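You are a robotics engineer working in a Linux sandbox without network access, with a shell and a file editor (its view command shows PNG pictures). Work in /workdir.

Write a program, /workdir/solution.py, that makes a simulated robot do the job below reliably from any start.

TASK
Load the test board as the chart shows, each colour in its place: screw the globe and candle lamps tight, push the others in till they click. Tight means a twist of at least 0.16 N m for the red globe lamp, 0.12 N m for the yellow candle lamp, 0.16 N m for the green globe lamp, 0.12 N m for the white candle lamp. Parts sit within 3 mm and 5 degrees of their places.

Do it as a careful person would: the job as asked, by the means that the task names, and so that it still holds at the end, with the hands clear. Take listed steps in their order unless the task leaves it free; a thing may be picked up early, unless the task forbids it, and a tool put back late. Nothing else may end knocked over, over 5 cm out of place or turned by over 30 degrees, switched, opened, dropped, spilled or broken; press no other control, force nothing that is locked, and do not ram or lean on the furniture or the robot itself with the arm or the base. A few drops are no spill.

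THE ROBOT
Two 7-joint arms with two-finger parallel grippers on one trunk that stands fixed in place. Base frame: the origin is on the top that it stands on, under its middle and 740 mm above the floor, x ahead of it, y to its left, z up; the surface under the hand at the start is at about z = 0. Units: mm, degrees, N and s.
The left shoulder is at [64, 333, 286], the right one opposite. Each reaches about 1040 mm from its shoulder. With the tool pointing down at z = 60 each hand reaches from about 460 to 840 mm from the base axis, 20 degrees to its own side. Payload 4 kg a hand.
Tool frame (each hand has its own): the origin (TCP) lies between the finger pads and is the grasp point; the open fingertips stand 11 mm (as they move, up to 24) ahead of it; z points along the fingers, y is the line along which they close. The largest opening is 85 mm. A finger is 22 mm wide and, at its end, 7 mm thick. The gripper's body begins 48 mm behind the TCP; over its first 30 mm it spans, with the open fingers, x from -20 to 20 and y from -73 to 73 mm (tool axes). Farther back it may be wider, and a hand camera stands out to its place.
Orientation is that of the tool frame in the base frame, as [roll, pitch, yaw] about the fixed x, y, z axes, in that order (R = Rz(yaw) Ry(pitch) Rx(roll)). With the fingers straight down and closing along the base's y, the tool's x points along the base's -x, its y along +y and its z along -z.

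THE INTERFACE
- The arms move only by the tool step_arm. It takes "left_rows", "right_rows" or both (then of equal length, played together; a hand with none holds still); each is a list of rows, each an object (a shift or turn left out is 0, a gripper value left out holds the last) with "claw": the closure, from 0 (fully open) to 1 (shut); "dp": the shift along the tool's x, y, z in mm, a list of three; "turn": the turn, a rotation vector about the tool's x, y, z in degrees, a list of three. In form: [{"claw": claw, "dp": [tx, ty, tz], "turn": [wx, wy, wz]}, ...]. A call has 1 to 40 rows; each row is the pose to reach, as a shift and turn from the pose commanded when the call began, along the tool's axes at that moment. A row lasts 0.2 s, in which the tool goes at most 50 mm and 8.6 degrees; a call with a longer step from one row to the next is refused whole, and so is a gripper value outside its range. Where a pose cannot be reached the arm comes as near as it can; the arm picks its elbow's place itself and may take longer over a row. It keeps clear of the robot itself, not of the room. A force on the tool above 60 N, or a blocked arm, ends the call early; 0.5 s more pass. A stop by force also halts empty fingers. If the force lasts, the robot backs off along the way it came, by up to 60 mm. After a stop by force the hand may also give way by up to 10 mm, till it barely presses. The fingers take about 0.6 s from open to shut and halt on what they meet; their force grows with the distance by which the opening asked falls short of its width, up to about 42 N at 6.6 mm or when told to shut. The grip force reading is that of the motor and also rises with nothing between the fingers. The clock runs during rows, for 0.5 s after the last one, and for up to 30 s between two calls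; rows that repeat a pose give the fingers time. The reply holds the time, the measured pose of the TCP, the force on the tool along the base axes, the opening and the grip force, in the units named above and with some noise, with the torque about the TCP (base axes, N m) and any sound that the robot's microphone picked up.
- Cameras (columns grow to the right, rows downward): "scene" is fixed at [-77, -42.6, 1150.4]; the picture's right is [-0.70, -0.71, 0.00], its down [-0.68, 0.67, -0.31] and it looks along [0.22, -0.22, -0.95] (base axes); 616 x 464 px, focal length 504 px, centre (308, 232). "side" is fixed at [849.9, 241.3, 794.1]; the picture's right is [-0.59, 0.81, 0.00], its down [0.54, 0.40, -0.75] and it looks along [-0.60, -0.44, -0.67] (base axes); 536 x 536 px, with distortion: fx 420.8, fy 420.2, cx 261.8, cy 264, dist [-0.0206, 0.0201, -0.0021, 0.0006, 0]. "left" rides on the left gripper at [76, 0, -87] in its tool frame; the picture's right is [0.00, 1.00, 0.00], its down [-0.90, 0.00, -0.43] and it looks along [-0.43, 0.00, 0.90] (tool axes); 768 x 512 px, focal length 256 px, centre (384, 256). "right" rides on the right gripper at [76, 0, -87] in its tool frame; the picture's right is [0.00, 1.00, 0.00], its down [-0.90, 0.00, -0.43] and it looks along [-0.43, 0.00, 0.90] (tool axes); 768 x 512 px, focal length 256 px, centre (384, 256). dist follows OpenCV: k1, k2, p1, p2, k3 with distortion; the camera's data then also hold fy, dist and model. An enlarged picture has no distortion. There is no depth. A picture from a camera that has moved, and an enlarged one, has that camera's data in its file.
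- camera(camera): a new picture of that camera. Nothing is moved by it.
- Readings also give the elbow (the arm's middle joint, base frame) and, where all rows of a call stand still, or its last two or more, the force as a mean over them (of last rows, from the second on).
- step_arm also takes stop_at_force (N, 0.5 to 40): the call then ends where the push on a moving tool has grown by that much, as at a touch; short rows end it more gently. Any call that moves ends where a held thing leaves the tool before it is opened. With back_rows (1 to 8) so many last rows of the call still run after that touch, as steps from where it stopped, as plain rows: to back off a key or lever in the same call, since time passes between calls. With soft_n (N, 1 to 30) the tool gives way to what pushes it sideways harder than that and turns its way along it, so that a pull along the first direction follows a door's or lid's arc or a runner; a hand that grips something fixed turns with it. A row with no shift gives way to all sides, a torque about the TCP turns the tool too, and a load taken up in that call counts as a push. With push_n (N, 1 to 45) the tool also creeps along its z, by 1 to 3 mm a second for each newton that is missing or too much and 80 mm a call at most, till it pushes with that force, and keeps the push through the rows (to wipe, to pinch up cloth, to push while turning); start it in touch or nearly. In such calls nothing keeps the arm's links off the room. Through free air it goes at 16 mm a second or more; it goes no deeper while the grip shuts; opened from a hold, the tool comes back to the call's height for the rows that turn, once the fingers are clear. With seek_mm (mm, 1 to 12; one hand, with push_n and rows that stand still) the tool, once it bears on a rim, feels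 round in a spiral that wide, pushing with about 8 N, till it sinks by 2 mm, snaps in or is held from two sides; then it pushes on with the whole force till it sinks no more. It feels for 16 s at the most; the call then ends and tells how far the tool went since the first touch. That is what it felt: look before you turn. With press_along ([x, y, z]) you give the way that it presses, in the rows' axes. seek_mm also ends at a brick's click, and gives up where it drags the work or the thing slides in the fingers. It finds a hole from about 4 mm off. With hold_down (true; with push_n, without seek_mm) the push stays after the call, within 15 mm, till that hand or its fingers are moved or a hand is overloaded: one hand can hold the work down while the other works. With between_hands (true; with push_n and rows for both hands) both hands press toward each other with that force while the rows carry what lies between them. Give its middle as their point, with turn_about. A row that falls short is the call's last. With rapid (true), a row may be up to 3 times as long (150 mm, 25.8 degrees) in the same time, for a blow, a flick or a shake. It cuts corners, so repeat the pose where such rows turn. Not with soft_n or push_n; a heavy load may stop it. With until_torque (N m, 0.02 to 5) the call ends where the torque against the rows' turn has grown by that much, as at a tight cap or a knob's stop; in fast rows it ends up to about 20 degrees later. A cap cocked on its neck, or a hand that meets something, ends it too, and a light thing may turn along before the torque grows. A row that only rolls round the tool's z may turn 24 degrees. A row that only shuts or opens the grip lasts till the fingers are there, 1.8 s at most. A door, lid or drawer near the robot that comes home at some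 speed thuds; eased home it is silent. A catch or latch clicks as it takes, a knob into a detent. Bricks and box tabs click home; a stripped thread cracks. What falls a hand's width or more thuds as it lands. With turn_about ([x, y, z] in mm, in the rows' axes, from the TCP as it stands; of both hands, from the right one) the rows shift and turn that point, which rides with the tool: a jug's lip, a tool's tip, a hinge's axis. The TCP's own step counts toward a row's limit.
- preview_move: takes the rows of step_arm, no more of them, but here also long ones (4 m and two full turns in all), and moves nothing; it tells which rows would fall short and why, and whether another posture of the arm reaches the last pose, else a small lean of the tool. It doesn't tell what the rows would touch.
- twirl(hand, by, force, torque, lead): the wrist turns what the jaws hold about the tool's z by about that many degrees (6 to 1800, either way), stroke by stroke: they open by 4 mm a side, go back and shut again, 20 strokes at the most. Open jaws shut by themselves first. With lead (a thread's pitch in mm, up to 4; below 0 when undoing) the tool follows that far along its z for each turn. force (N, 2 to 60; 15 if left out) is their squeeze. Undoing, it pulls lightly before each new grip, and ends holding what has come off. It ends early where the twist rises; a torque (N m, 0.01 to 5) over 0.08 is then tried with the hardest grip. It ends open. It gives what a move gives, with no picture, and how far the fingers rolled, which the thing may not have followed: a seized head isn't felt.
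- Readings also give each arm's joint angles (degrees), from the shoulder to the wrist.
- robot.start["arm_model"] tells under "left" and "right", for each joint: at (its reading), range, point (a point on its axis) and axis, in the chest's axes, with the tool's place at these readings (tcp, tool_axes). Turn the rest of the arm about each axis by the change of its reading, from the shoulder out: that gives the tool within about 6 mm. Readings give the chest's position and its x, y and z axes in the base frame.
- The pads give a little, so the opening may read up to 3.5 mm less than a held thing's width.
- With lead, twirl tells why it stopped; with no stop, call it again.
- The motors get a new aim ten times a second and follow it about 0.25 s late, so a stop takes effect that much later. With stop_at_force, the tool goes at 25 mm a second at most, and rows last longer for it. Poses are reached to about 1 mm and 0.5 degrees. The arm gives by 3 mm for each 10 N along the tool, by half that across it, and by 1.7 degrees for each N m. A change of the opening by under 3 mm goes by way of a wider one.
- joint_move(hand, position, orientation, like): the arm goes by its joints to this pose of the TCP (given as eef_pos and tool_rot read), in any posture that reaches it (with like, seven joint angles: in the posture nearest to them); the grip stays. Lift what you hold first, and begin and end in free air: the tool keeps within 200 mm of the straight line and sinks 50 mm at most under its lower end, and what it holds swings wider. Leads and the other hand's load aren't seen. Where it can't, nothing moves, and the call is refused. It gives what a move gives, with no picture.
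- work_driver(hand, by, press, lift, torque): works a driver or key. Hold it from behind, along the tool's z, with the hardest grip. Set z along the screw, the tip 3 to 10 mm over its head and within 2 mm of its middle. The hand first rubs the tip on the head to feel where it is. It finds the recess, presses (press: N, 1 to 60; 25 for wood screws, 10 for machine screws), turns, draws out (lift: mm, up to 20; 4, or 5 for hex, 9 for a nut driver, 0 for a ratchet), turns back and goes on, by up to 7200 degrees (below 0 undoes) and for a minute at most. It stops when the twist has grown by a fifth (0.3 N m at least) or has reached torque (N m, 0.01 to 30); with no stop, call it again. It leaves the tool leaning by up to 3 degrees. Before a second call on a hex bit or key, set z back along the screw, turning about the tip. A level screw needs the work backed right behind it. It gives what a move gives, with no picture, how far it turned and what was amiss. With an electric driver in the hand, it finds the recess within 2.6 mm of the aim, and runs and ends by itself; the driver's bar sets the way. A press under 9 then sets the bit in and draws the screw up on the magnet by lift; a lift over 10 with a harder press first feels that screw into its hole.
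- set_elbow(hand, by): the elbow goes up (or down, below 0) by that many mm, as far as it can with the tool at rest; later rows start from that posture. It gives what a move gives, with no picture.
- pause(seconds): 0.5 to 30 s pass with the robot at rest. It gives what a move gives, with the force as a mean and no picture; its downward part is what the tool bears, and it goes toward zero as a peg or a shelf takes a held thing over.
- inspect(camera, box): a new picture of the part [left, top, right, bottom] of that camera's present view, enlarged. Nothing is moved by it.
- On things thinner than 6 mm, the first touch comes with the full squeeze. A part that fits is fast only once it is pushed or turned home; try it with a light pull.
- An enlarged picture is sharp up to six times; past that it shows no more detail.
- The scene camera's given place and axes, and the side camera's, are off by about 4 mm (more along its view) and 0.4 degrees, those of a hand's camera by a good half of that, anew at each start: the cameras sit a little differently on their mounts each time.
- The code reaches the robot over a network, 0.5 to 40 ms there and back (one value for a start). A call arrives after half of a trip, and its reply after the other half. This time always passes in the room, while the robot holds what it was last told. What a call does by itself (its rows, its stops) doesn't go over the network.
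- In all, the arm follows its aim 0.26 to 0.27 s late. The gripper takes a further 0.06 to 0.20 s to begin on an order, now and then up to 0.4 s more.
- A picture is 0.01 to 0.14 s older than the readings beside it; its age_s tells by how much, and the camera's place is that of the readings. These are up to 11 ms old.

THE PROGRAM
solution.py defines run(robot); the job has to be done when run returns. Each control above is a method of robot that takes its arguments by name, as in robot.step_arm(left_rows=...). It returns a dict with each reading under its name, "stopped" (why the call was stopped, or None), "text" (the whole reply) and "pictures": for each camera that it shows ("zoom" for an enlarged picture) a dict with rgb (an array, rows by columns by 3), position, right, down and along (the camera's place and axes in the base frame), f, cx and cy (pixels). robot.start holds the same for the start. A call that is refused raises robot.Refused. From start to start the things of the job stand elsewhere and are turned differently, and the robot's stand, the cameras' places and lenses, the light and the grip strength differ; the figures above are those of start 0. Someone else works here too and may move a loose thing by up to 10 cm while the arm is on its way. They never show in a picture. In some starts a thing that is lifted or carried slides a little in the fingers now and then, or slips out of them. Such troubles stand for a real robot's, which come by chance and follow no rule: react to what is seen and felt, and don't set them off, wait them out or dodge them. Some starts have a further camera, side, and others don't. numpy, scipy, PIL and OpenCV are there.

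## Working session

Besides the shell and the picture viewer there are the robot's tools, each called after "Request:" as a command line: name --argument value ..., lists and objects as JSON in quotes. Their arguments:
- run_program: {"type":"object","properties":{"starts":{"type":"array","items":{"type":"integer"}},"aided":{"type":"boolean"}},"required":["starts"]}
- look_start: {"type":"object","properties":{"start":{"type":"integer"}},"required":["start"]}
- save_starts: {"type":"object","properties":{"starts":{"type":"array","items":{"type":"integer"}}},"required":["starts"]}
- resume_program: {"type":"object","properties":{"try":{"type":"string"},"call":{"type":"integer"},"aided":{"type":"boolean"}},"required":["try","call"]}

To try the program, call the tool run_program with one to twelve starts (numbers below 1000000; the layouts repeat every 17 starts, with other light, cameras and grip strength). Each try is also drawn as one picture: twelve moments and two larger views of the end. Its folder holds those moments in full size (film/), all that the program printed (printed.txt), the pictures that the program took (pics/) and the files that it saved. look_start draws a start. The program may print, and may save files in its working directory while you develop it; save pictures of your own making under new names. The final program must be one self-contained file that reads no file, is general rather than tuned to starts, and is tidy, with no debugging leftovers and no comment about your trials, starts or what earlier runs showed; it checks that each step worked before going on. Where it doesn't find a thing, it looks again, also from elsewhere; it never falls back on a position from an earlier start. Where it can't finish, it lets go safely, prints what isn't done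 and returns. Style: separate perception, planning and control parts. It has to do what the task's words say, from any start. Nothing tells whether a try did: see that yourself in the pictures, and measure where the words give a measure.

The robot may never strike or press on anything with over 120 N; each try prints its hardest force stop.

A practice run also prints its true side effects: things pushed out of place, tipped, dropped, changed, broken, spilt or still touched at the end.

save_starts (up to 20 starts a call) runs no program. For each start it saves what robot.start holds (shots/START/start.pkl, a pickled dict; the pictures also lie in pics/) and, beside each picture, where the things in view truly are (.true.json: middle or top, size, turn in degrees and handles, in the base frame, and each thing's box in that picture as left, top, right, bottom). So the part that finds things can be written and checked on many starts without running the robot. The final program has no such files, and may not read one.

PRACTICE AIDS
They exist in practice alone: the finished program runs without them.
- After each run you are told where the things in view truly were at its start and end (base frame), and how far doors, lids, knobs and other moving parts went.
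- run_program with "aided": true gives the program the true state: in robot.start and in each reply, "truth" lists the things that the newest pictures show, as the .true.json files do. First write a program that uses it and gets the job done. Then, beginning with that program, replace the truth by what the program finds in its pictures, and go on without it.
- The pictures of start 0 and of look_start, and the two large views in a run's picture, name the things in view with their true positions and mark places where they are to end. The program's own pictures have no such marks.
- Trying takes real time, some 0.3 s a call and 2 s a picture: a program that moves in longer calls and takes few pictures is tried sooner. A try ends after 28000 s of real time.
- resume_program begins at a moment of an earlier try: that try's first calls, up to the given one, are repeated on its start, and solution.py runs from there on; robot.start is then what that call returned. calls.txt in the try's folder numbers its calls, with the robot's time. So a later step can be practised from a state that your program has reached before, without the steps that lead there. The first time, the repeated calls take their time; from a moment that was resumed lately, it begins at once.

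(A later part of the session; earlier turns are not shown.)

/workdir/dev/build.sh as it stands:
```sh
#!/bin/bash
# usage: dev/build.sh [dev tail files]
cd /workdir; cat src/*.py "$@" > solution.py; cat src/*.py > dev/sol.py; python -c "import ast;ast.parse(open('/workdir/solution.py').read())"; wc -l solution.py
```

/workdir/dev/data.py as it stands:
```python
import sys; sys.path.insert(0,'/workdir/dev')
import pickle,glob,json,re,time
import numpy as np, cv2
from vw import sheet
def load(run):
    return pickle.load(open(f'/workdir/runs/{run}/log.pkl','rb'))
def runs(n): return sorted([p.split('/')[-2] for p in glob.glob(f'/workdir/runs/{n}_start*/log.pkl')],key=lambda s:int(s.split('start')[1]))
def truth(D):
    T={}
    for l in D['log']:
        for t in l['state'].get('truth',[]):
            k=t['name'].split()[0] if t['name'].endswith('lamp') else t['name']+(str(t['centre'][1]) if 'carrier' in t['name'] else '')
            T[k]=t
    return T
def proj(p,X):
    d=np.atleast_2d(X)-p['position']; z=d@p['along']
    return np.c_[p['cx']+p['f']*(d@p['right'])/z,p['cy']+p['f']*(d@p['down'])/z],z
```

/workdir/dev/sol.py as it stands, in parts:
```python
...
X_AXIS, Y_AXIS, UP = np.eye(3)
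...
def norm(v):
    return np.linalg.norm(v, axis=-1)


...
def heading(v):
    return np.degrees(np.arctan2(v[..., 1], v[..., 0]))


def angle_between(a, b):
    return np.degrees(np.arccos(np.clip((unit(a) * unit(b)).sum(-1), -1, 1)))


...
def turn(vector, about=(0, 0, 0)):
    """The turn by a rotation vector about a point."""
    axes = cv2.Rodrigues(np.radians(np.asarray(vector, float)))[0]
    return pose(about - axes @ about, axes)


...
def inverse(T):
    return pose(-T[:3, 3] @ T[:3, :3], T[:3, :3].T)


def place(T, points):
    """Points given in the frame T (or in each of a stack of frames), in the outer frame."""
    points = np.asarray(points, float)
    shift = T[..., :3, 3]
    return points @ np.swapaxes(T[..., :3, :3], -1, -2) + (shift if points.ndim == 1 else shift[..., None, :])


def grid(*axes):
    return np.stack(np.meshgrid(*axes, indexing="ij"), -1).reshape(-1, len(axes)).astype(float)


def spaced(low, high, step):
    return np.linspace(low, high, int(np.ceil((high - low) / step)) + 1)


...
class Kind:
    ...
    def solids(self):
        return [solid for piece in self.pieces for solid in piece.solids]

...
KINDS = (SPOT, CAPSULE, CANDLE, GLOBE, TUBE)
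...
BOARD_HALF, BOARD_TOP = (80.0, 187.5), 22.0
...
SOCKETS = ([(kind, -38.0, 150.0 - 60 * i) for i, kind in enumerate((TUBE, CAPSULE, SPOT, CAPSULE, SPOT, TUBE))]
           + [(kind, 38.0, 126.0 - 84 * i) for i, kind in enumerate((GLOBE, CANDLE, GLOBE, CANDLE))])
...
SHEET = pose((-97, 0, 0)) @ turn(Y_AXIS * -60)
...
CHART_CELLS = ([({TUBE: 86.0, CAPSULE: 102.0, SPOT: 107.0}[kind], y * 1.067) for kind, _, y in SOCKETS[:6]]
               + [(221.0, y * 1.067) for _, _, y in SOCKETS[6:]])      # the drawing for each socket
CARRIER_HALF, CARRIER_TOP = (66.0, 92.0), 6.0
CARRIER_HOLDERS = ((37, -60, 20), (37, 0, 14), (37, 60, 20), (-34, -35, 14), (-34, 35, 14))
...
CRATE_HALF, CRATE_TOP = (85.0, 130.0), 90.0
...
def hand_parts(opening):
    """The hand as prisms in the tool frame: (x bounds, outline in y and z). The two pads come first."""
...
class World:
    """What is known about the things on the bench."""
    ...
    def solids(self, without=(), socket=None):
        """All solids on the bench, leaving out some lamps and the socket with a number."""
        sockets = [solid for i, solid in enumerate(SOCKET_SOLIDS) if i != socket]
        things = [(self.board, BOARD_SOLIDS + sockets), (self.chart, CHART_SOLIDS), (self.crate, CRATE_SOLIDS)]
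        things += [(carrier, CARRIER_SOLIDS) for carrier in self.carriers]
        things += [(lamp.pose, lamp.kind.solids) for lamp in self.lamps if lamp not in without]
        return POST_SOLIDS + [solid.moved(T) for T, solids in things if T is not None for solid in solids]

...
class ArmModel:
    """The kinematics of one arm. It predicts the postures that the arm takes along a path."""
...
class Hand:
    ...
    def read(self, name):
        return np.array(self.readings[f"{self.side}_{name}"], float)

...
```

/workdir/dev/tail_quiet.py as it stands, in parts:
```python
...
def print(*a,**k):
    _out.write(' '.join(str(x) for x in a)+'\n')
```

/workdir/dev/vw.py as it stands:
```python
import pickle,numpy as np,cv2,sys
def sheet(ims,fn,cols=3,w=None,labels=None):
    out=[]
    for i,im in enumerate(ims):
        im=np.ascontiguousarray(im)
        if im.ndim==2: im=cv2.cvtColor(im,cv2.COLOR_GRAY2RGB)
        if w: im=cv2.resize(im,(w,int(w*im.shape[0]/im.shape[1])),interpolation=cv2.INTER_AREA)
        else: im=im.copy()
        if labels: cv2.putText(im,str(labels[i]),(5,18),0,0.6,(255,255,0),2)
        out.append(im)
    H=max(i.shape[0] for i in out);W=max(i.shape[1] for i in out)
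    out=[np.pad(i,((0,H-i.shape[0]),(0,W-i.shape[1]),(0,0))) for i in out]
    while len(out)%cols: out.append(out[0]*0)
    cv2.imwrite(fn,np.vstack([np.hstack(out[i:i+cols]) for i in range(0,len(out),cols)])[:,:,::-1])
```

```bash
cd /workdir && cat > src/20_view.py <<'E'
# ======================================================================================
# Perception: pictures
# ======================================================================================

# Each pixel gets one of these labels. Hues: (from, to, least saturation), with the bench's mat at MAT_HUE.
MAT_HUE, MAT_VALUE = 160.0, 0.5
HUES = {"red": (-12, 15, 0.4), "orange": (16, 39, 0.3), "yellow": (39, 66, 0.35), "green": (90, 146, 0.3),
        "mat": (146, 173, 0.25), "teal": (173, 203, 0.3), "blue": (205, 245, 0.18), "purple": (252, 305, 0.2),
        "pink": (312, 348, 0.13)}
LABEL = {name: i for i, name in enumerate(("hidden", "grey", "white", "black", *HUES))}


def weights(default=0.0, **by_label):
    """A table of values by label. Hidden pixels count nothing."""
    return np.array([0.0] + [by_label.get(name, default) for name in list(LABEL)[1:]], np.float32)


def to_hsv(rgb):
    return cv2.cvtColor(rgb.astype(np.float32), cv2.COLOR_RGB2HSV)


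@dataclass(eq=False)
class Optics:
    """What has been learnt about a camera: how it sits on its mount, and its colours."""
    correction: np.ndarray = field(default_factory=lambda: np.eye(4))
    gains: np.ndarray = None
    hue_shift: float = 0.0

    def balance(self, pictures):
        """Sets the gains so that pale things are neutral and the mat has its usual hue and brightness."""
        rgb = np.vstack([picture[::4, ::4] for picture in pictures]) / 255
        hue, saturation, value = np.moveaxis(to_hsv(rgb), -1, 0)
        mat = (np.abs(hue - MAT_HUE) < 22) & (saturation > 0.35) & (value > 0.2)
        level = np.median(value[mat]) if mat.mean() > 0.01 else MAT_VALUE
        pale = (saturation < 0.25) & (value > 1.2 * level) & (value < 0.97)
        white = np.median(rgb[pale] / rgb[pale][:, 1:2], axis=0) if pale.mean() > 0.002 else np.ones(3)
        self.gains = (MAT_VALUE / level / white / 255).astype(np.float32)
        if mat.mean() > 0.01:
            self.hue_shift = MAT_HUE - np.median(to_hsv(rgb / white)[mat][:, 0])

    def labels(self, rgb):
        hue, saturation, value = np.moveaxis(to_hsv(cv2.GaussianBlur(rgb * self.gains, (0, 0), 0.7)), -1, 0)
        hue = hue + self.hue_shift * (np.abs(hue - MAT_HUE) < 50)
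        hue = np.where(hue > 348, hue - 360, hue)
        labels = np.where(value > 0.64, LABEL["white"], LABEL["grey"]).astype(np.uint8)
        for name, (low, high, least) in HUES.items():
            labels[(hue >= low) & (hue < high) & (saturation > least)] = LABEL[name]
        labels[(value < 0.2) & (value * saturation < 0.06)] = LABEL["black"]
        return labels


class View:
    """A picture with its camera's pose. Fingers and arms in front of the scene are labelled as hidden."""

    def __init__(self, picture, optics, arms=(), tool=None, opening=None):
        self.rgb, self.optics, self.tool = picture["rgb"], optics, tool
        self.given = pose(picture["position"], np.transpose([picture[k] for k in ("right", "down", "along")]))
        self.focal, self.centre = picture["f"], np.array([picture["cx"], picture["cy"]]) - 0.5
        self.size = np.array(self.rgb.shape[1::-1])
        shapes = [solid.corners() for solid in arms]
        if tool is not None:
            shapes += [place(tool, [(x, *p) for x in bounds for p in outline]) for bounds, outline in hand_parts(opening)]
        self.covered = self.stencil(shapes, grow=0.012 * self.focal)

    @property
    def pose(self):
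        return self.given @ self.optics.correction

    @property
    def eye(self):
        return self.pose[:3, 3]

    @functools.cached_property
    def labels(self):
        return self.optics.labels(self.rgb) * ~self.covered

    def project(self, points):
        local = place(inverse(self.pose), points)
        return self.centre + self.focal * local[..., :2] / np.maximum(local[..., 2:], 1e-3)

    def pixel_size(self, point):
        """How many mm one pixel spans at a point."""
        return max((point - self.eye) @ self.pose[:3, 2], 1.0) / self.focal

    def stencil(self, shapes, grow=0.0):
        """The pixels that convex shapes, each given by its corners, would cover."""
        mask = np.zeros(self.rgb.shape[:2], np.uint8)
        for corners in shapes:
            corners = corners[place(inverse(self.pose), corners)[:, 2] > 5]
            if len(corners) > 2:
                hull = cv2.convexHull(np.round(np.clip(self.project(corners), -2e4, 2e4)).astype(np.int32))
                cv2.fillConvexPoly(mask, hull, 1)
                if grow:
                    cv2.polylines(mask, [hull], True, 1, int(2 * grow) + 1)
        return mask > 0

    def lookup(self, pixels, image=None):
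        """The labels (or the values of another image) at pixels; 0 outside the picture."""
        image = self.labels if image is None else image
        u, v = np.moveaxis(np.floor(np.clip(pixels, -9, 9999) + 0.5).astype(np.int32), -1, 0)
        inside = (u >= 0) & (v >= 0) & (u < self.size[0]) & (v < self.size[1])
        return image[v * inside, u * inside] * inside

    def tones(self, pixels):
        """Colours at rows of pixels, as brightness and two chroma values that shadows change little."""
        rgb = cv2.remap(self.rgb, pixels.astype(np.float32), None, cv2.INTER_LINEAR) * self.optics.gains
        total = rgb.sum(-1, keepdims=True) + 0.25
        chroma = rgb @ np.array([(1.3, -1.3, 0), (-1.0, -1.0, 2.0)]).T / total
        return np.concatenate([0.8 * np.sqrt(total), chroma], -1)


E
dev/build.sh >/dev/null; cat >> dev/data.py <<'E'
from scipy.spatial.transform import Rotation as Rot
def tool_of(st,s):
    import sol
    return sol.pose(st[s+'_eef_pos'],Rot.from_euler('xyz',st[s+'_tool_rot'],degrees=True).as_matrix())
def views_of(D,filt=lambda l:True):
    import sol
    op={c:sol.Optics() for c in('left','right','scene')}; models={s:sol.ArmModel(D['start'],s) for s in sol.SIDES}
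    for c in op: op[c].balance([l['pic']['rgb'] for l in D['log'] if l['cam']==c and l['box'] is None][:3])
    V=[]
    for l in D['log']:
        if not filt(l): continue
        st=l['state']; c=l['cam']; arms=[]
        for s in sol.SIDES:
            so=models[s].solids(np.array(st[s+'_joint angles'])); arms+=so if s!=c else so[:2]
        v=sol.View(l['pic'],op[c],arms,*((tool_of(st,c),st[c+'_width']) if c!='scene' else ()))
        v.tag=l['tag']; v.cam=c; V.append(v)
    return V
PAL=np.array([(60,40,60),(128,128,128),(255,255,255),(0,0,0),(255,0,0),(255,140,0),(255,255,0),(0,255,0),(0,90,60),(0,230,255),(0,0,255),(150,0,220),(255,150,200)],np.uint8)
E
cat > dev/p2.py <<'E'
from data import *
from sol import *
ims=[]
for r,idx in (('009_start3',(0,2,6)),('009_start12',(11,13,6)),('009_start9',(2,4,13)),('009_start15',(11,13,6))):
    V=views_of(load(r))
    for i in idx: ims.append(PAL[V[i].labels])
    print([(v.optics.gains*255).round(2) for v in V[:3]],[round(v.optics.hue_shift) for v in V[:3]])
sheet(ims,'/workdir/v/a.png',3,w=660)
E
cd dev && python p2.py
```

```text
[array([1.  , 1.1 , 1.28], dtype=float32), array([0.76, 0.8 , 0.89], dtype=float32), array([0.88, 0.88, 0.93], dtype=float32)] [-8, -3, -3]
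[array([0.91, 0.92, 0.99], dtype=float32), array([0.76, 0.77, 0.8 ], dtype=float32), array([1.1 , 1.06, 1.1 ], dtype=float32)] [-9, -4, -4]
[array([0.83, 0.91, 1.05], dtype=float32), array([0.9 , 0.94, 1.03], dtype=float32), array([0.83, 0.84, 0.88], dtype=float32)] [-9, -3, -4]
[array([1.08, 1.16, 1.34], dtype=float32), array([0.87, 0.9 , 0.99], dtype=float32), array([0.88, 0.91, 0.97], dtype=float32)] [-8, -5, -4]
```

View /workdir/v/a.png

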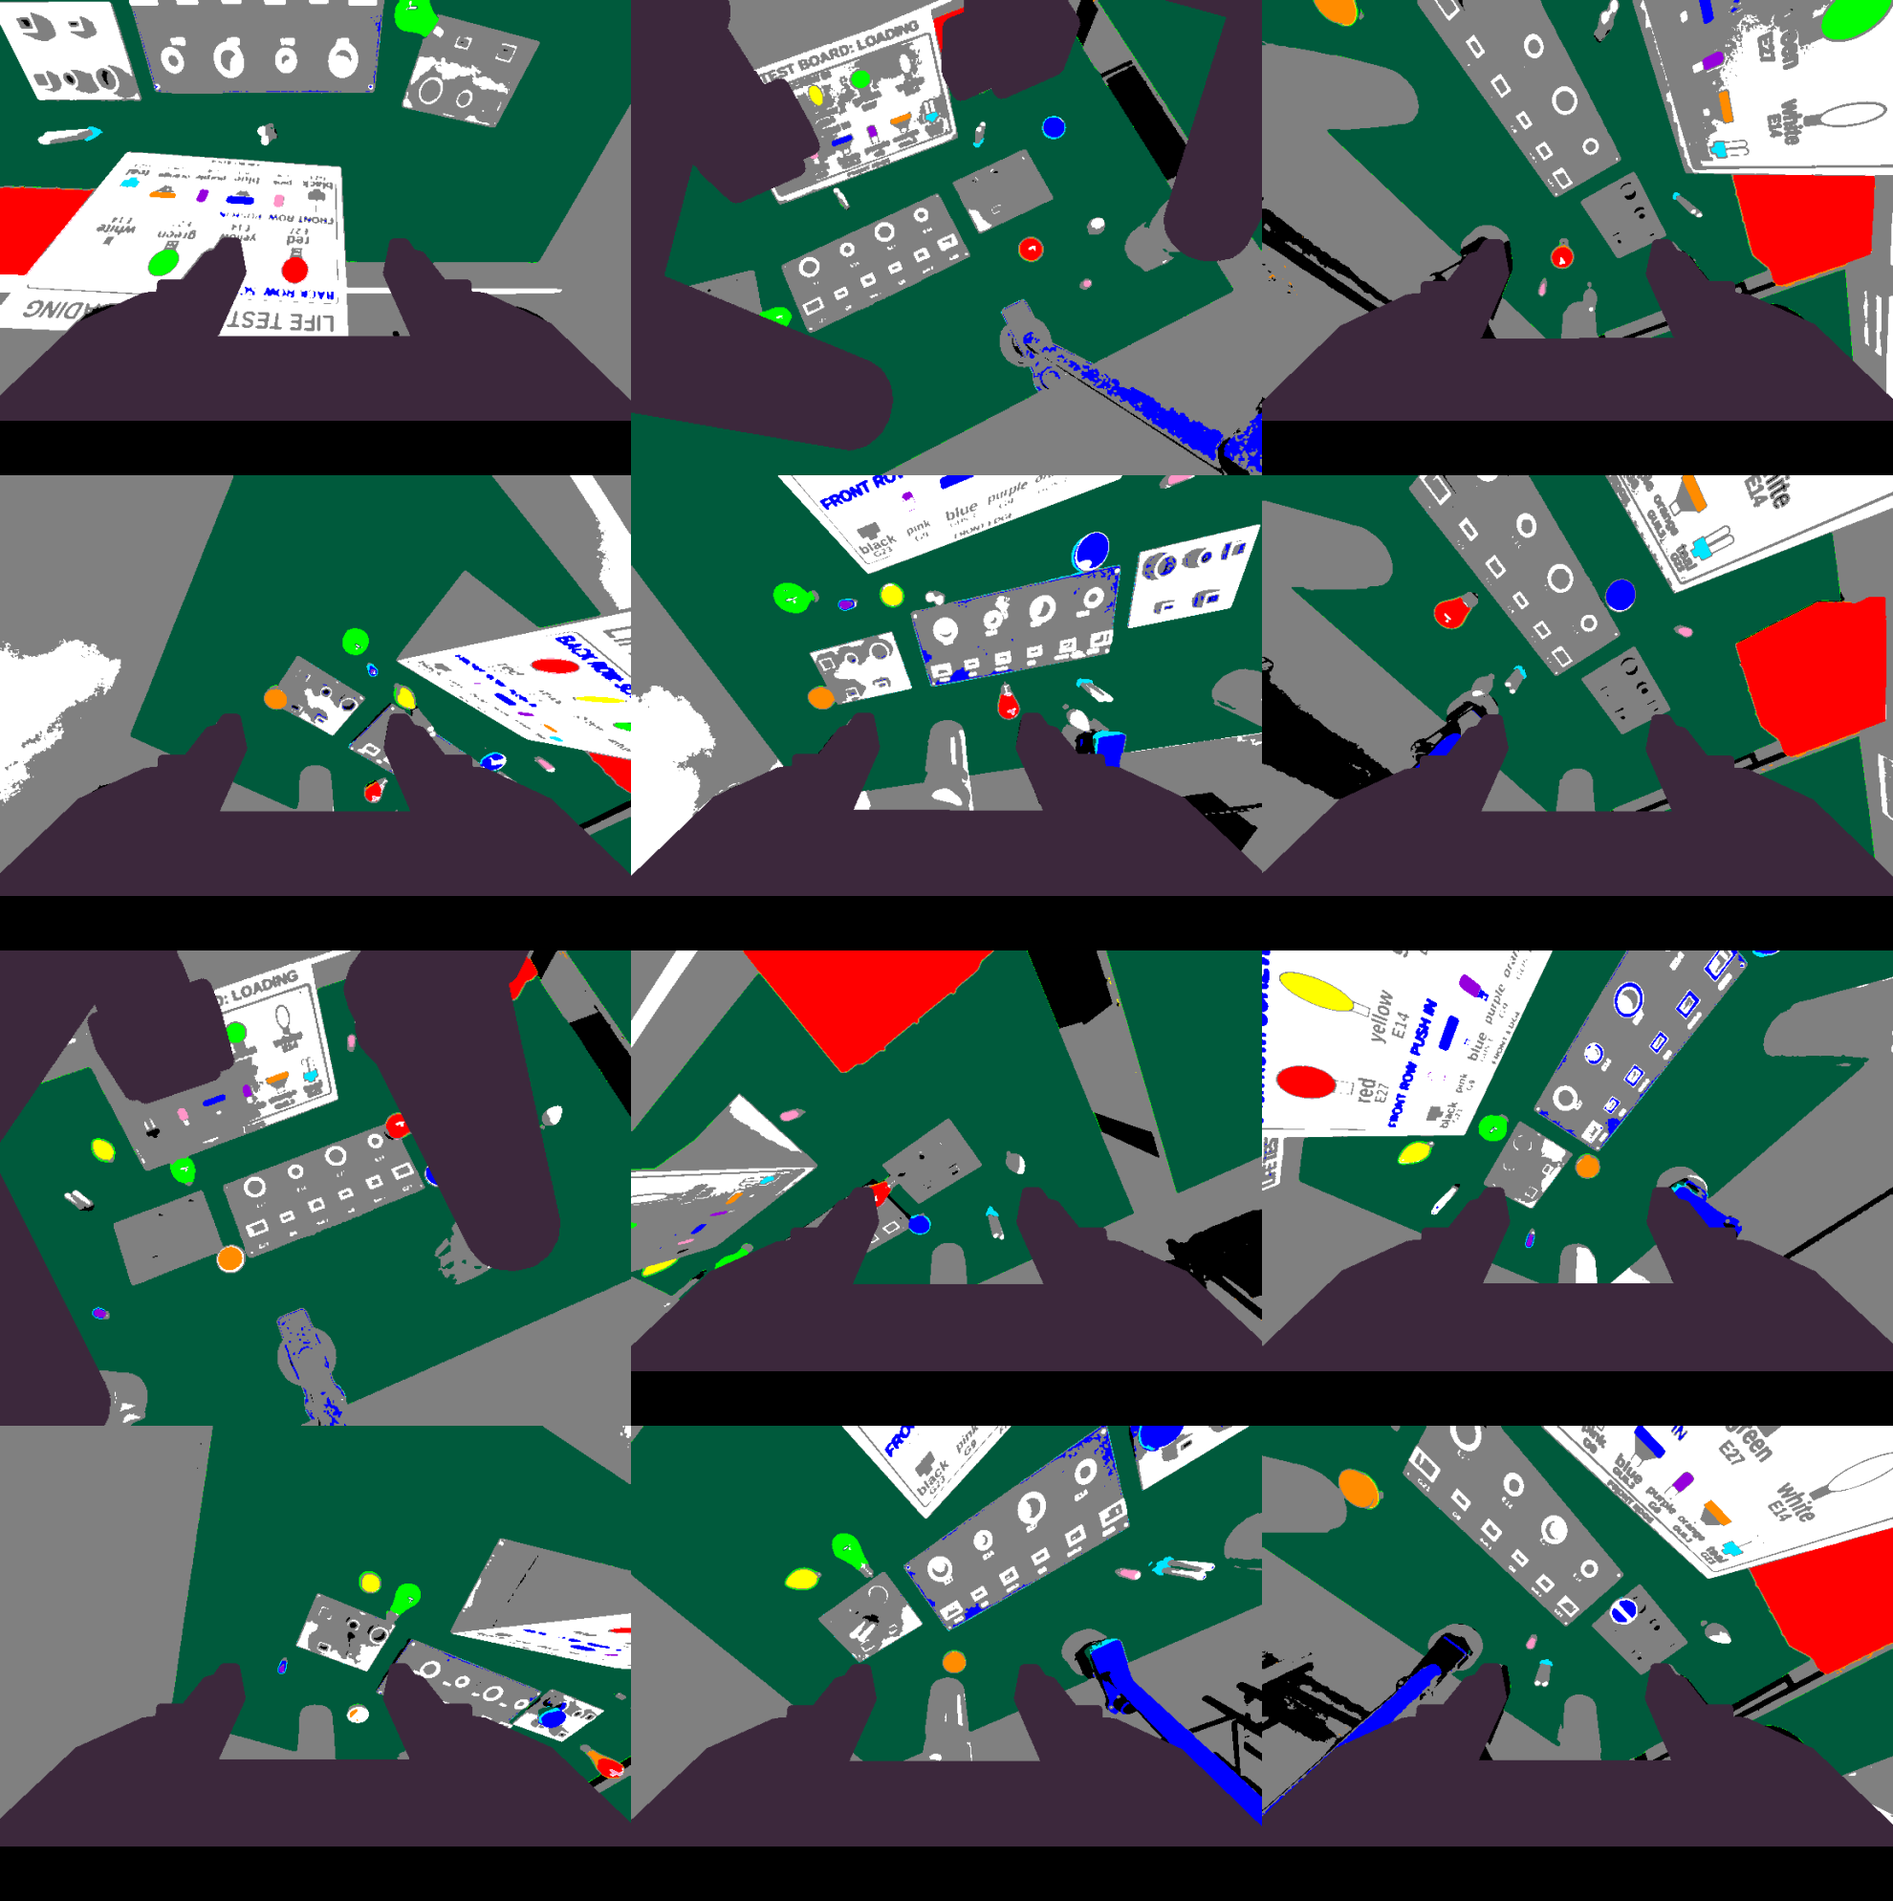

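```bash
cd /workdir && python - <<'E'
import re
s=open('src/20_view.py').read()
a=s.index('    def balance'); b=s.index('class View')
s=s[:a]+'''    def balance(self, pictures):
        """Sets the gains so that pale things on the mat are neutral and the mat has its usual hue and brightness."""
        rgb = np.vstack([picture[::4, ::4] for picture in pictures]) / 255
        hue, saturation, value = np.moveaxis(to_hsv(rgb), -1, 0)
        mat = (np.abs(hue - MAT_HUE) < 22) & (saturation > 0.35) & (value > 0.2)
        if mat.mean() < 0.01:
            return
        level = np.median(value[mat])
        pale = (saturation < 0.25) & (value > level) & (value < 0.97) & (ndimage.uniform_filter(1.0 * mat, 15) > 0.45)
        white = np.median(rgb[pale] / rgb[pale][:, 1:2], axis=0) if pale.sum() > 30 else np.ones(3)
        self.gains = (MAT_VALUE / level / white / 255).astype(np.float32)
        self.hue_shift = MAT_HUE - np.median(to_hsv(rgb / white)[mat][:, 0])

    def labels(self, rgb):
        hue, saturation, value = np.moveaxis(to_hsv(cv2.GaussianBlur(rgb * self.gains, (0, 0), 0.7)), -1, 0)
        hue = hue + self.hue_shift * (np.abs(hue - MAT_HUE) < 50)
        hue = np.where(hue > 348, hue - 360, hue)
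        labels = np.full(hue.shape, LABEL["grey"], np.uint8)
        for name, (low, high, least) in HUES.items():
            labels[(hue >= low) & (hue < high) & (saturation > least)] = LABEL[name]
        mat = (labels == LABEL["mat"]).astype(np.float32)
        light = (cv2.blur(value * mat, (151, 151)) + 0.02 * MAT_VALUE) / (cv2.blur(mat, (151, 151)) + 0.02)
        labels[(labels == LABEL["grey"]) & (value > 1.33 * light)] = LABEL["white"]
        labels[(value < 0.58 * light) & (value * saturation < 0.065)] = LABEL["black"]
        return labels


'''+s[b:]
s=s.replace('gains: np.ndarray = None','gains: np.ndarray = field(default_factory=lambda: np.full(3, 1 / 255, np.float32))')
s=s.replace('("hidden", "grey", "white", "black", *HUES)','("hidden", "grey", "white", "black", *HUES, "known")')
open('src/20_view.py','w').write(s)
E
sed -i 's/(255,150,200)\],np.uint8)/(255,150,200),(90,70,20)],np.uint8)/' dev/data.py
dev/build.sh >/dev/null; cd dev; python p2.py
```

```text
[array([1.07, 1.1 , 1.21], dtype=float32), array([0.77, 0.8 , 0.89], dtype=float32), array([0.9 , 0.88, 0.94], dtype=float32)] [-4, -3, -4]
[array([0.96, 0.92, 0.94], dtype=float32), array([0.77, 0.77, 0.78], dtype=float32), array([1.13, 1.06, 1.12], dtype=float32)] [-5, -2, -5]
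[array([0.88, 0.91, 1.  ], dtype=float32), array([0.9 , 0.94, 1.05], dtype=float32), array([0.86, 0.84, 0.9 ], dtype=float32)] [-5, -5, -4]
[array([1.15, 1.16, 1.27], dtype=float32), array([0.88, 0.9 , 0.99], dtype=float32), array([0.89, 0.91, 0.97], dtype=float32)] [-5, -5, -4]
```

View /workdir/v/a.png

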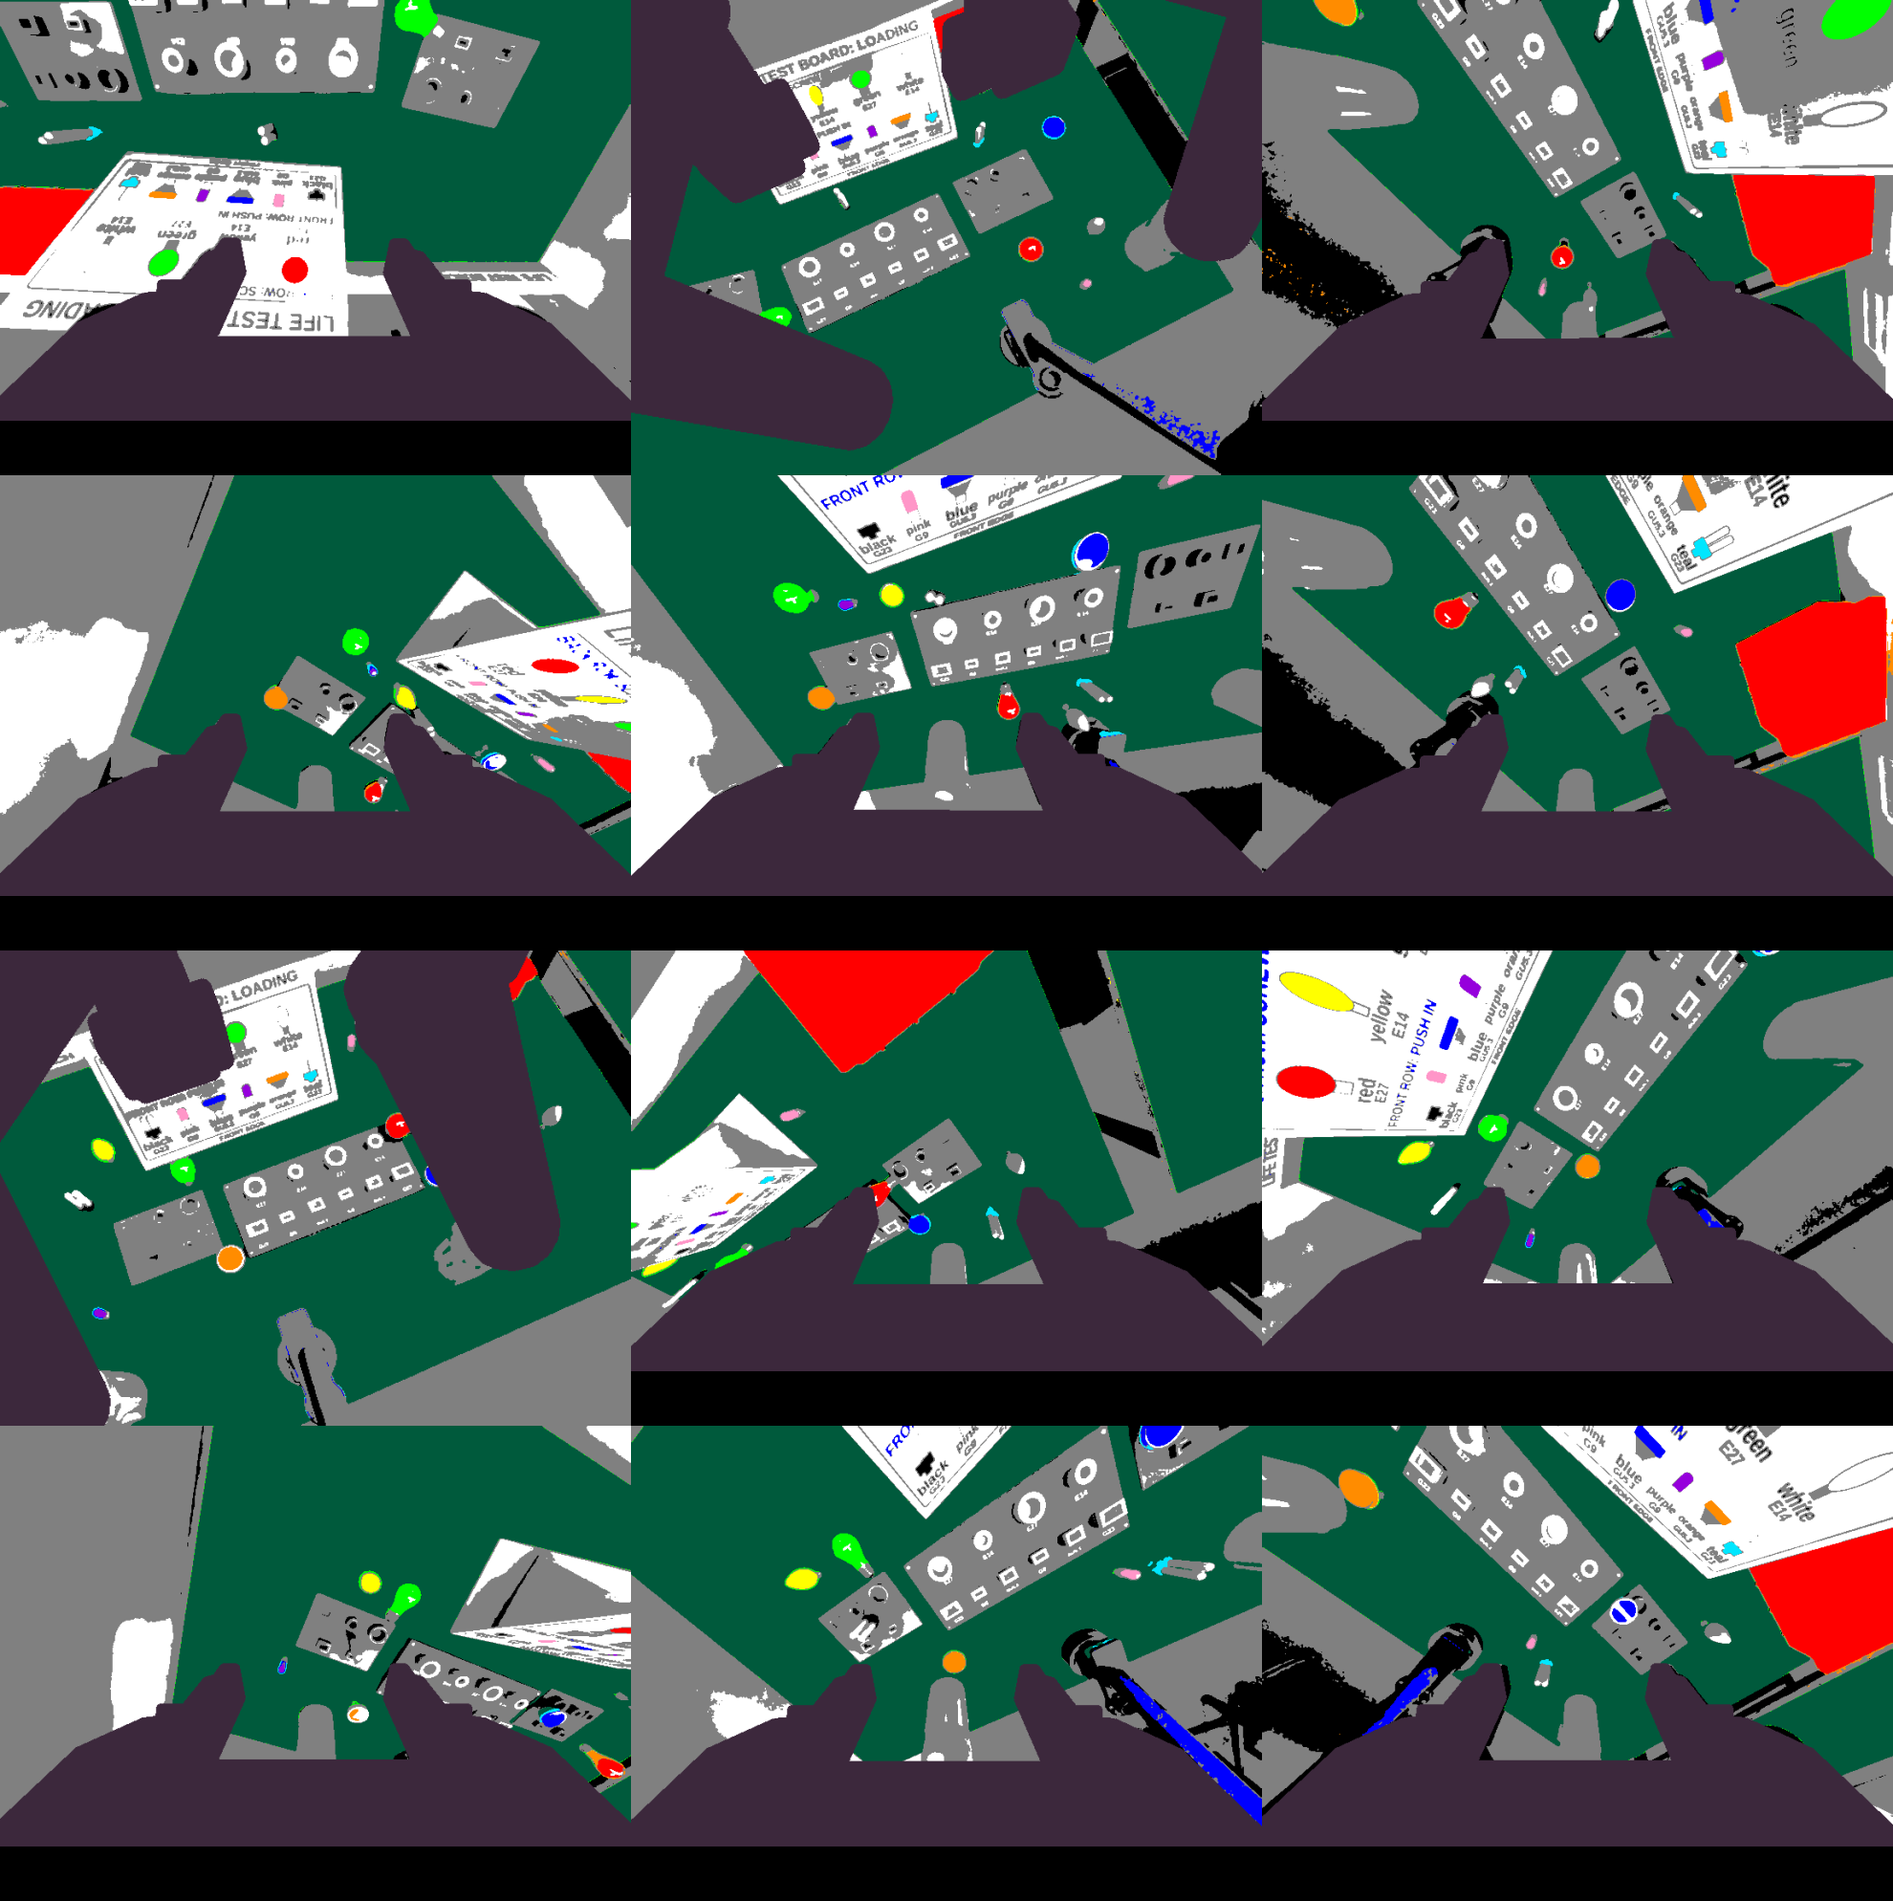

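```bash
cd /workdir && cat > src/22_search.py <<'E'
# ======================================================================================
# Perception: finding things
# ======================================================================================

class Pattern:
    """Points on and around a thing, each with a table of how well the labels suit it."""

    def __init__(self, groups):
        self.points = np.vstack([points for points, _, _ in groups])
        self.tables = np.vstack([np.tile(table * share / len(points), (len(points), 1)) for points, table, share in groups])
        self.tables /= sum(share for _, _, share in groups)

    def score(self, views, poses, images=None):
        """How well the views agree with the thing in each pose: about 1 if well, 0 or less if not."""
        scores, rows = [], np.arange(len(self.points))
        for some in np.array_split(np.asarray(poses), len(poses) * len(rows) // 200000 + 1):
            points, total, count = place(some, self.points), 0.0, 0.3
            for view, image in zip(views, images or [None] * len(views)):
                labels = view.lookup(view.project(points), image)
                total, count = total + self.tables[rows, labels], count + (labels > 0)
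            scores.append((total / count).sum(-1))
        return np.concatenate(scores)


def climb(score, start, spread, pivot=(0, 0, 0), rounds=6):
    """Random search for the best pose near a start. The spread is (x, y, z, turns about them). Returns (score, pose)."""
    random, best = np.random.default_rng(0), start
    for scale in 0.7 ** np.arange(rounds):
        steps = random.normal(size=(120, 6)) * spread * scale
        steps = np.vstack([steps, -steps])
        centre = place(best, pivot)
        scores = score(nudged(best, steps, centre))
        best = nudged(best, steps[np.argsort(scores)[-15:]].mean(0, keepdims=True), centre)[0]
    return score(best[None])[0], best


def nudged(T, steps, centre):
    """A pose shifted and turned about a centre by each of some steps."""
    turns = Rotation.from_rotvec(steps[:, 3:], degrees=True).as_matrix()
    poses = np.tile(T, (len(steps), 1, 1))
    poses[:, :3, :3] = turns @ T[:3, :3]
    poses[:, :3, 3] = turns @ (T[:3, 3] - centre) + centre + steps[:, :3]
    return poses


def distinct(points, scores, apart, count):
    """Indices of the best-scoring points that lie apart from each other."""
    scores, picked = np.array(scores, float), []
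    while len(picked) < count and scores.max(initial=-np.inf) > -np.inf:
        picked.append(scores.argmax())
        scores[norm(points - points[picked[-1]]) < apart] = -np.inf
    return picked


def rectangle(half, z, step=25.0, centre=(0, 0)):
    """Points round a level rectangle."""
    xs, ys = (spaced(-h, h, step) for h in half)
    rim = np.vstack([grid(xs, ys[[0, -1]]), grid(xs[[0, -1]], ys[1:-1])]) + centre
    return np.column_stack([rim, np.full(len(rim), z)])


def socket_rim(number, inset=0.0, count=32):
    """Points round the top edge of a socket in the board's frame, with the outward direction at each."""
    kind, x, y = SOCKETS[number]
    if kind.lead:
        around = np.radians(np.arange(count) * 360 / count)
        outward = rim = np.column_stack([np.cos(around), np.sin(around)])
    else:
        outward = np.repeat([(1, 0), (0, 1), (-1, 0), (0, -1)], count // 4, axis=0)
        rim = outward + outward[:, ::-1] * np.tile(np.linspace(-0.75, 0.75, count // 4), 4)[:, None]
    points = rim * np.subtract(kind.socket_half, inset) + (x, y)
    return np.column_stack([points, np.full(count, kind.socket_top)]), np.column_stack([outward, np.zeros(count)])


PALE = weights(-0.5, grey=1, white=1, black=0.5, mat=-1)
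MAT = weights(0, grey=-0.5, white=-0.5, mat=1)
WHITE, NOT_WHITE = weights(-0.3, white=1, mat=-1), weights(0, grey=1, black=1, white=-1, mat=-1)
SOCKET_TOPS = [(np.vstack([socket_rim(i, 3, 8)[0] for i in range(len(SOCKETS))]), WHITE, 1)]
BOARD = Pattern(SOCKET_TOPS + [(rectangle(np.subtract(BOARD_HALF, 6), BOARD_TOP, 40), NOT_WHITE, 0.7),
                               (grid([0], np.arange(-160, 161, 40), [BOARD_TOP]), NOT_WHITE, 0.3),
                               (rectangle(np.add(BOARD_HALF, 12), 10, 40), MAT, 1)])
CHART = Pattern([(place(SHEET, rectangle((141, 203), 0, 40, (156, 0))), weights(-0.5, white=1, grey=0.3, mat=-1), 1),
                 (place(SHEET, np.array([(x, y, 0) for x, y in CHART_CELLS])), weights(1, white=0, grey=0, mat=-1), 1),
                 (place(SHEET, grid([-10], np.arange(-200, 201, 40), [5])), MAT, 0.5),
                 (place(SHEET, grid(np.arange(15, 100, 20), (-220, 220), [0])), MAT, 0.5)])
CRATE = Pattern([(rectangle(np.subtract(CRATE_HALF, 8), CRATE_TOP), weights(-1, red=1), 1),
                 (rectangle(np.subtract(CRATE_HALF, 20), 5, 40), weights(-1, red=1), 0.5),
                 (rectangle(np.add(CRATE_HALF, 14), CRATE_TOP), weights(0.6, red=-1), 0.5)])
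CARRIER = Pattern([(rectangle(np.subtract(CARRIER_HALF, 6), CARRIER_TOP), PALE, 1),
                   (rectangle(np.add(CARRIER_HALF, 7), CARRIER_TOP / 2), MAT, 1),
                   (np.array([(x, y, 10) for x, y, _ in CARRIER_HOLDERS]), weights(0, black=1), 0.2)])


def find_upright(pattern, views, xs, ys, yaws, least, count=1):
    """The poses of things that stand flat on the bench, searched on a grid of places and headings."""
    centres = grid(xs, ys, [0])
    poses = np.tile([turn(UP * yaw) for yaw in yaws], (len(centres), 1, 1))
    poses[:, :3, 3] = np.repeat(centres, len(yaws), axis=0)
    seeds = poses[distinct(poses[:, :3, 3], pattern.score(views, poses), 60, count + 3)]
    fits = [climb(lambda some: pattern.score(views, some), T, (10, 10, 0, 0, 0, 5)) for T in seeds]
    best = distinct(np.array([T[:3, 3] for _, T in fits]), [score for score, _ in fits], 120, count)
    return [fits[i][1] for i in best if fits[i][0] > least]


def find_fixtures(world, views):
    """Looks for the board, the chart and the crate where they are not yet known."""
    if world.board is None:
        world.board = next(iter(find_upright(BOARD, views, range(180, 440, 20), range(-500, 501, 20),
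                                             range(-30, 31, 10), 0.35)), None)
    if world.board is None:
        return
    y = int(world.board[1, 3])
    if world.chart is None:
        world.chart = next(iter(find_upright(CHART, views, range(480, 680, 20), range(y - 500, y + 500, 20),
                                             range(-30, 31, 10), 0.35)), None)
    if world.crate is None:
        world.crate = next(iter(find_upright(CRATE, views, range(400, 700, 30), range(y - 600, y + 600, 30),
                                             range(-90, 90, 22), 0.35)), None)


def find_carriers(world, views):
    y = int(world.board[1, 3])
    ys = [v for v in range(y - 560, y + 561, 25) if abs(v - y) > BOARD_HALF[1]]
    found = find_upright(CARRIER, views, range(120, 500, 25), ys, range(-90, 90, 20), 0.4, count=2)
    both_ways = [np.array([T, T @ turn(UP * 180)]) for T in found]
    world.carriers = [poses[CARRIER.score(views, poses).argmax()] for poses in both_ways]


def read_chart(world, views):
    """Gives each lamp the socket at whose place the chart draws its colour. Returns whether all are clear."""
    patch = grid((-4, 0, 4), (-4, 0, 4), [0])
    sheet = (world.chart @ SHEET)[None]
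    facing = [view for view in views if angle_between(view.eye - sheet[0, :3, 3], sheet[0, :3, 2]) < 72]
    for kind in KINDS if facing else ():
        lamps = [lamp for lamp in world.lamps if lamp.kind is kind]
        orders = list(itertools.permutations(i for i, socket in enumerate(SOCKETS) if socket[0] is kind))
        scores = [Pattern([(patch + (*CHART_CELLS[i], 0), weights(0, **{lamp.colour: 1}), 1)
                           for lamp, i in zip(lamps, order)]).score(facing, sheet)[0] for order in orders]
        if np.ptp(scores) > 0.2:
            for lamp, number in zip(lamps, orders[np.argmax(scores)]):
                lamp.socket = number
    return all(lamp.socket is not None for lamp in world.lamps)


E
dev/build.sh >/dev/null; cat > dev/p3.py <<'E'
from data import *
from sol import *
import sol
np.set_printoptions(precision=1,suppress=True,linewidth=200)
def xy(T): return None if T is None else np.r_[T[:2,3],heading(T[:3,0])]
for r in runs('009'):
    D=load(r); T=truth(D); V=views_of(D); w=World(); t=time.time()
    find_fixtures(w,V[:3]); t1=time.time()-t
    o=f"{r[4:]} {t1:.1f}s board {xy(w.board)-(286.9,D['by'],0)} {BOARD.score(V[:3],[w.board])[0]:.2f}"
    for k,P in (('chart',CHART),('crate',CRATE)):
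        tt=[t for n,t in T.items() if k in n][0]; g=getattr(w,k)
        o+=f" | {k} "+('None' if g is None else f"{xy(g)-(*tt['centre'][:2],tt['yaw']+90)} {P.score(V[:3],[g])[0]:.2f}")
    if w.chart is not None: o+=f" {read_chart(w,V[:3])} "+''.join(str(l.socket) for l in w.lamps)
    t=time.time(); find_carriers(w,V[:2]+V[3:7]+V[10:14]); o+=f"\n    {time.time()-t:.1f}s"
    for c in w.carriers:
        tt=min([t for n,t in T.items() if 'carrier' in n],key=lambda t:abs(t['centre'][1]-c[1,3]))
        o+=f" {xy(c)-(*tt['centre'][:2],tt['yaw']+90)} {CARRIER.score(V,[c])[0]:.2f}"
    print(o,flush=True)
E
cd dev; python p3.py
```

```text
start1 1.7s board [-1.9 -2.3  0.3] 0.66 | chart [-3.6  0.  -0.8] 0.72 | crate [-11.2   3.5  -0.7] 0.65 True 2413796805
    1.4s [-2.  -1.6  0.1] 0.86 [-1.7 -3.6 -0.3] 0.80
start3 2.1s board [11.8  0.4  0.2] 0.57 | chart [-4.1  1.9  0.2] 0.70 | crate None True 2413796805
    1.5s [ 1.4 -3.   0.3] 0.71 [ 1.9  0.5 -0.1] 0.77
start4 1.6s board [-0.6 -3.2  0.2] 0.63 | chart [-6.5 -1.9 -0.1] 0.73 | crate [-6.9 -2.5 -0.6] 0.43 False NoneNone13796805
    1.6s [-2.5  0.5  0.1] 0.87 [-1.2 -2.2  0.7] 0.67
start5 2.0s board [ 1.  -4.   0.4] 0.58 | chart [-1.3 -5.2  0.4] 0.68 | crate [ 4.4  5.4 -0.1] 0.66 True 2413796805
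    1.5s [ 1.9  0.3 -0.1] 0.74 [-2.3 -2.9 -1. ] 0.75
start6 1.3s board [-1.5  3.8 -0.8] 0.55 | chart [-2.8 -2.1 -0.2] 0.79 | crate [-4.5  6.  -0.2] 0.51 True 2413796805
    1.1s [-2.8 -1.4 -0.2] 0.79 [ 0.  -0.3 -0.3] 0.85
start8 1.8s board [0.7 0.5 0.1] 0.80 | chart [-1.3  3.  -0.1] 0.80 | crate [-3.1  7.9 -0.1] 0.59 True 2413796805
    1.5s [-2.3  0.5 -1.3] 0.85 [-3.2  1.4  1. ] 0.79
start9 1.8s board [0.6 2.5 0.3] 0.73 | chart [0.2 4.8 0.8] 0.78 | crate [-0.5  6.8 -0.8] 0.60 True 2413796805
    1.5s [-2.6  0.9  0.2] 0.83 [-1.6  1.7 -0.1] 0.81
start11 1.7s board [ 3.4 -2.5  0.3] 0.70 | chart [4.2 0.3 0.1] 0.72 | crate [ 4.4  1.9 -1.4] 0.48 True 2413796805
    1.4s [0.4 0.9 0.4] 0.74 [-0.1  0.9 -0.2] 0.69
start12 1.3s board [ 0.6 -3.2  0.1] 0.60 | chart [-2.1 -5.4 -0.1] 0.76 | crate None True 2413796805
    1.1s [-0.4  1.2 -0. ] 0.82 [ 0.8 -0.7 -0.2] 0.77
start14 1.3s board [ 0.2 -2.6 -0.1] 0.79 | chart [-4.7 -1.  -0.4] 0.78 | crate [-9.2  3.5 -0.8] 0.45 True 2413796805
    1.5s [-1.   0.6 -0.3] 0.86 [-0.3 -0.1 -0.1] 0.85
start15 1.6s board [ 1.7 -0.4 -0.1] 0.77 | chart [-1.8 -1.   0.2] 0.83 | crate [-2.5  7.3 -1.1] 0.38 True 2413796805
    1.4s [ 0.4 -3.7 -0.4] 0.85 [ 0.6 -0.5  0. ] 0.76
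start16 1.6s board [ 1.2 -2.4 -0. ] 0.79 | chart [-4.7 -0.4 -0.4] 0.74 | crate [-5.4 -2.3  1.9] 0.39 True 2413796805
    1.2s [-1.7 -1.   0.5] 0.84 [-1.7  0.5  0.4] 0.75
```

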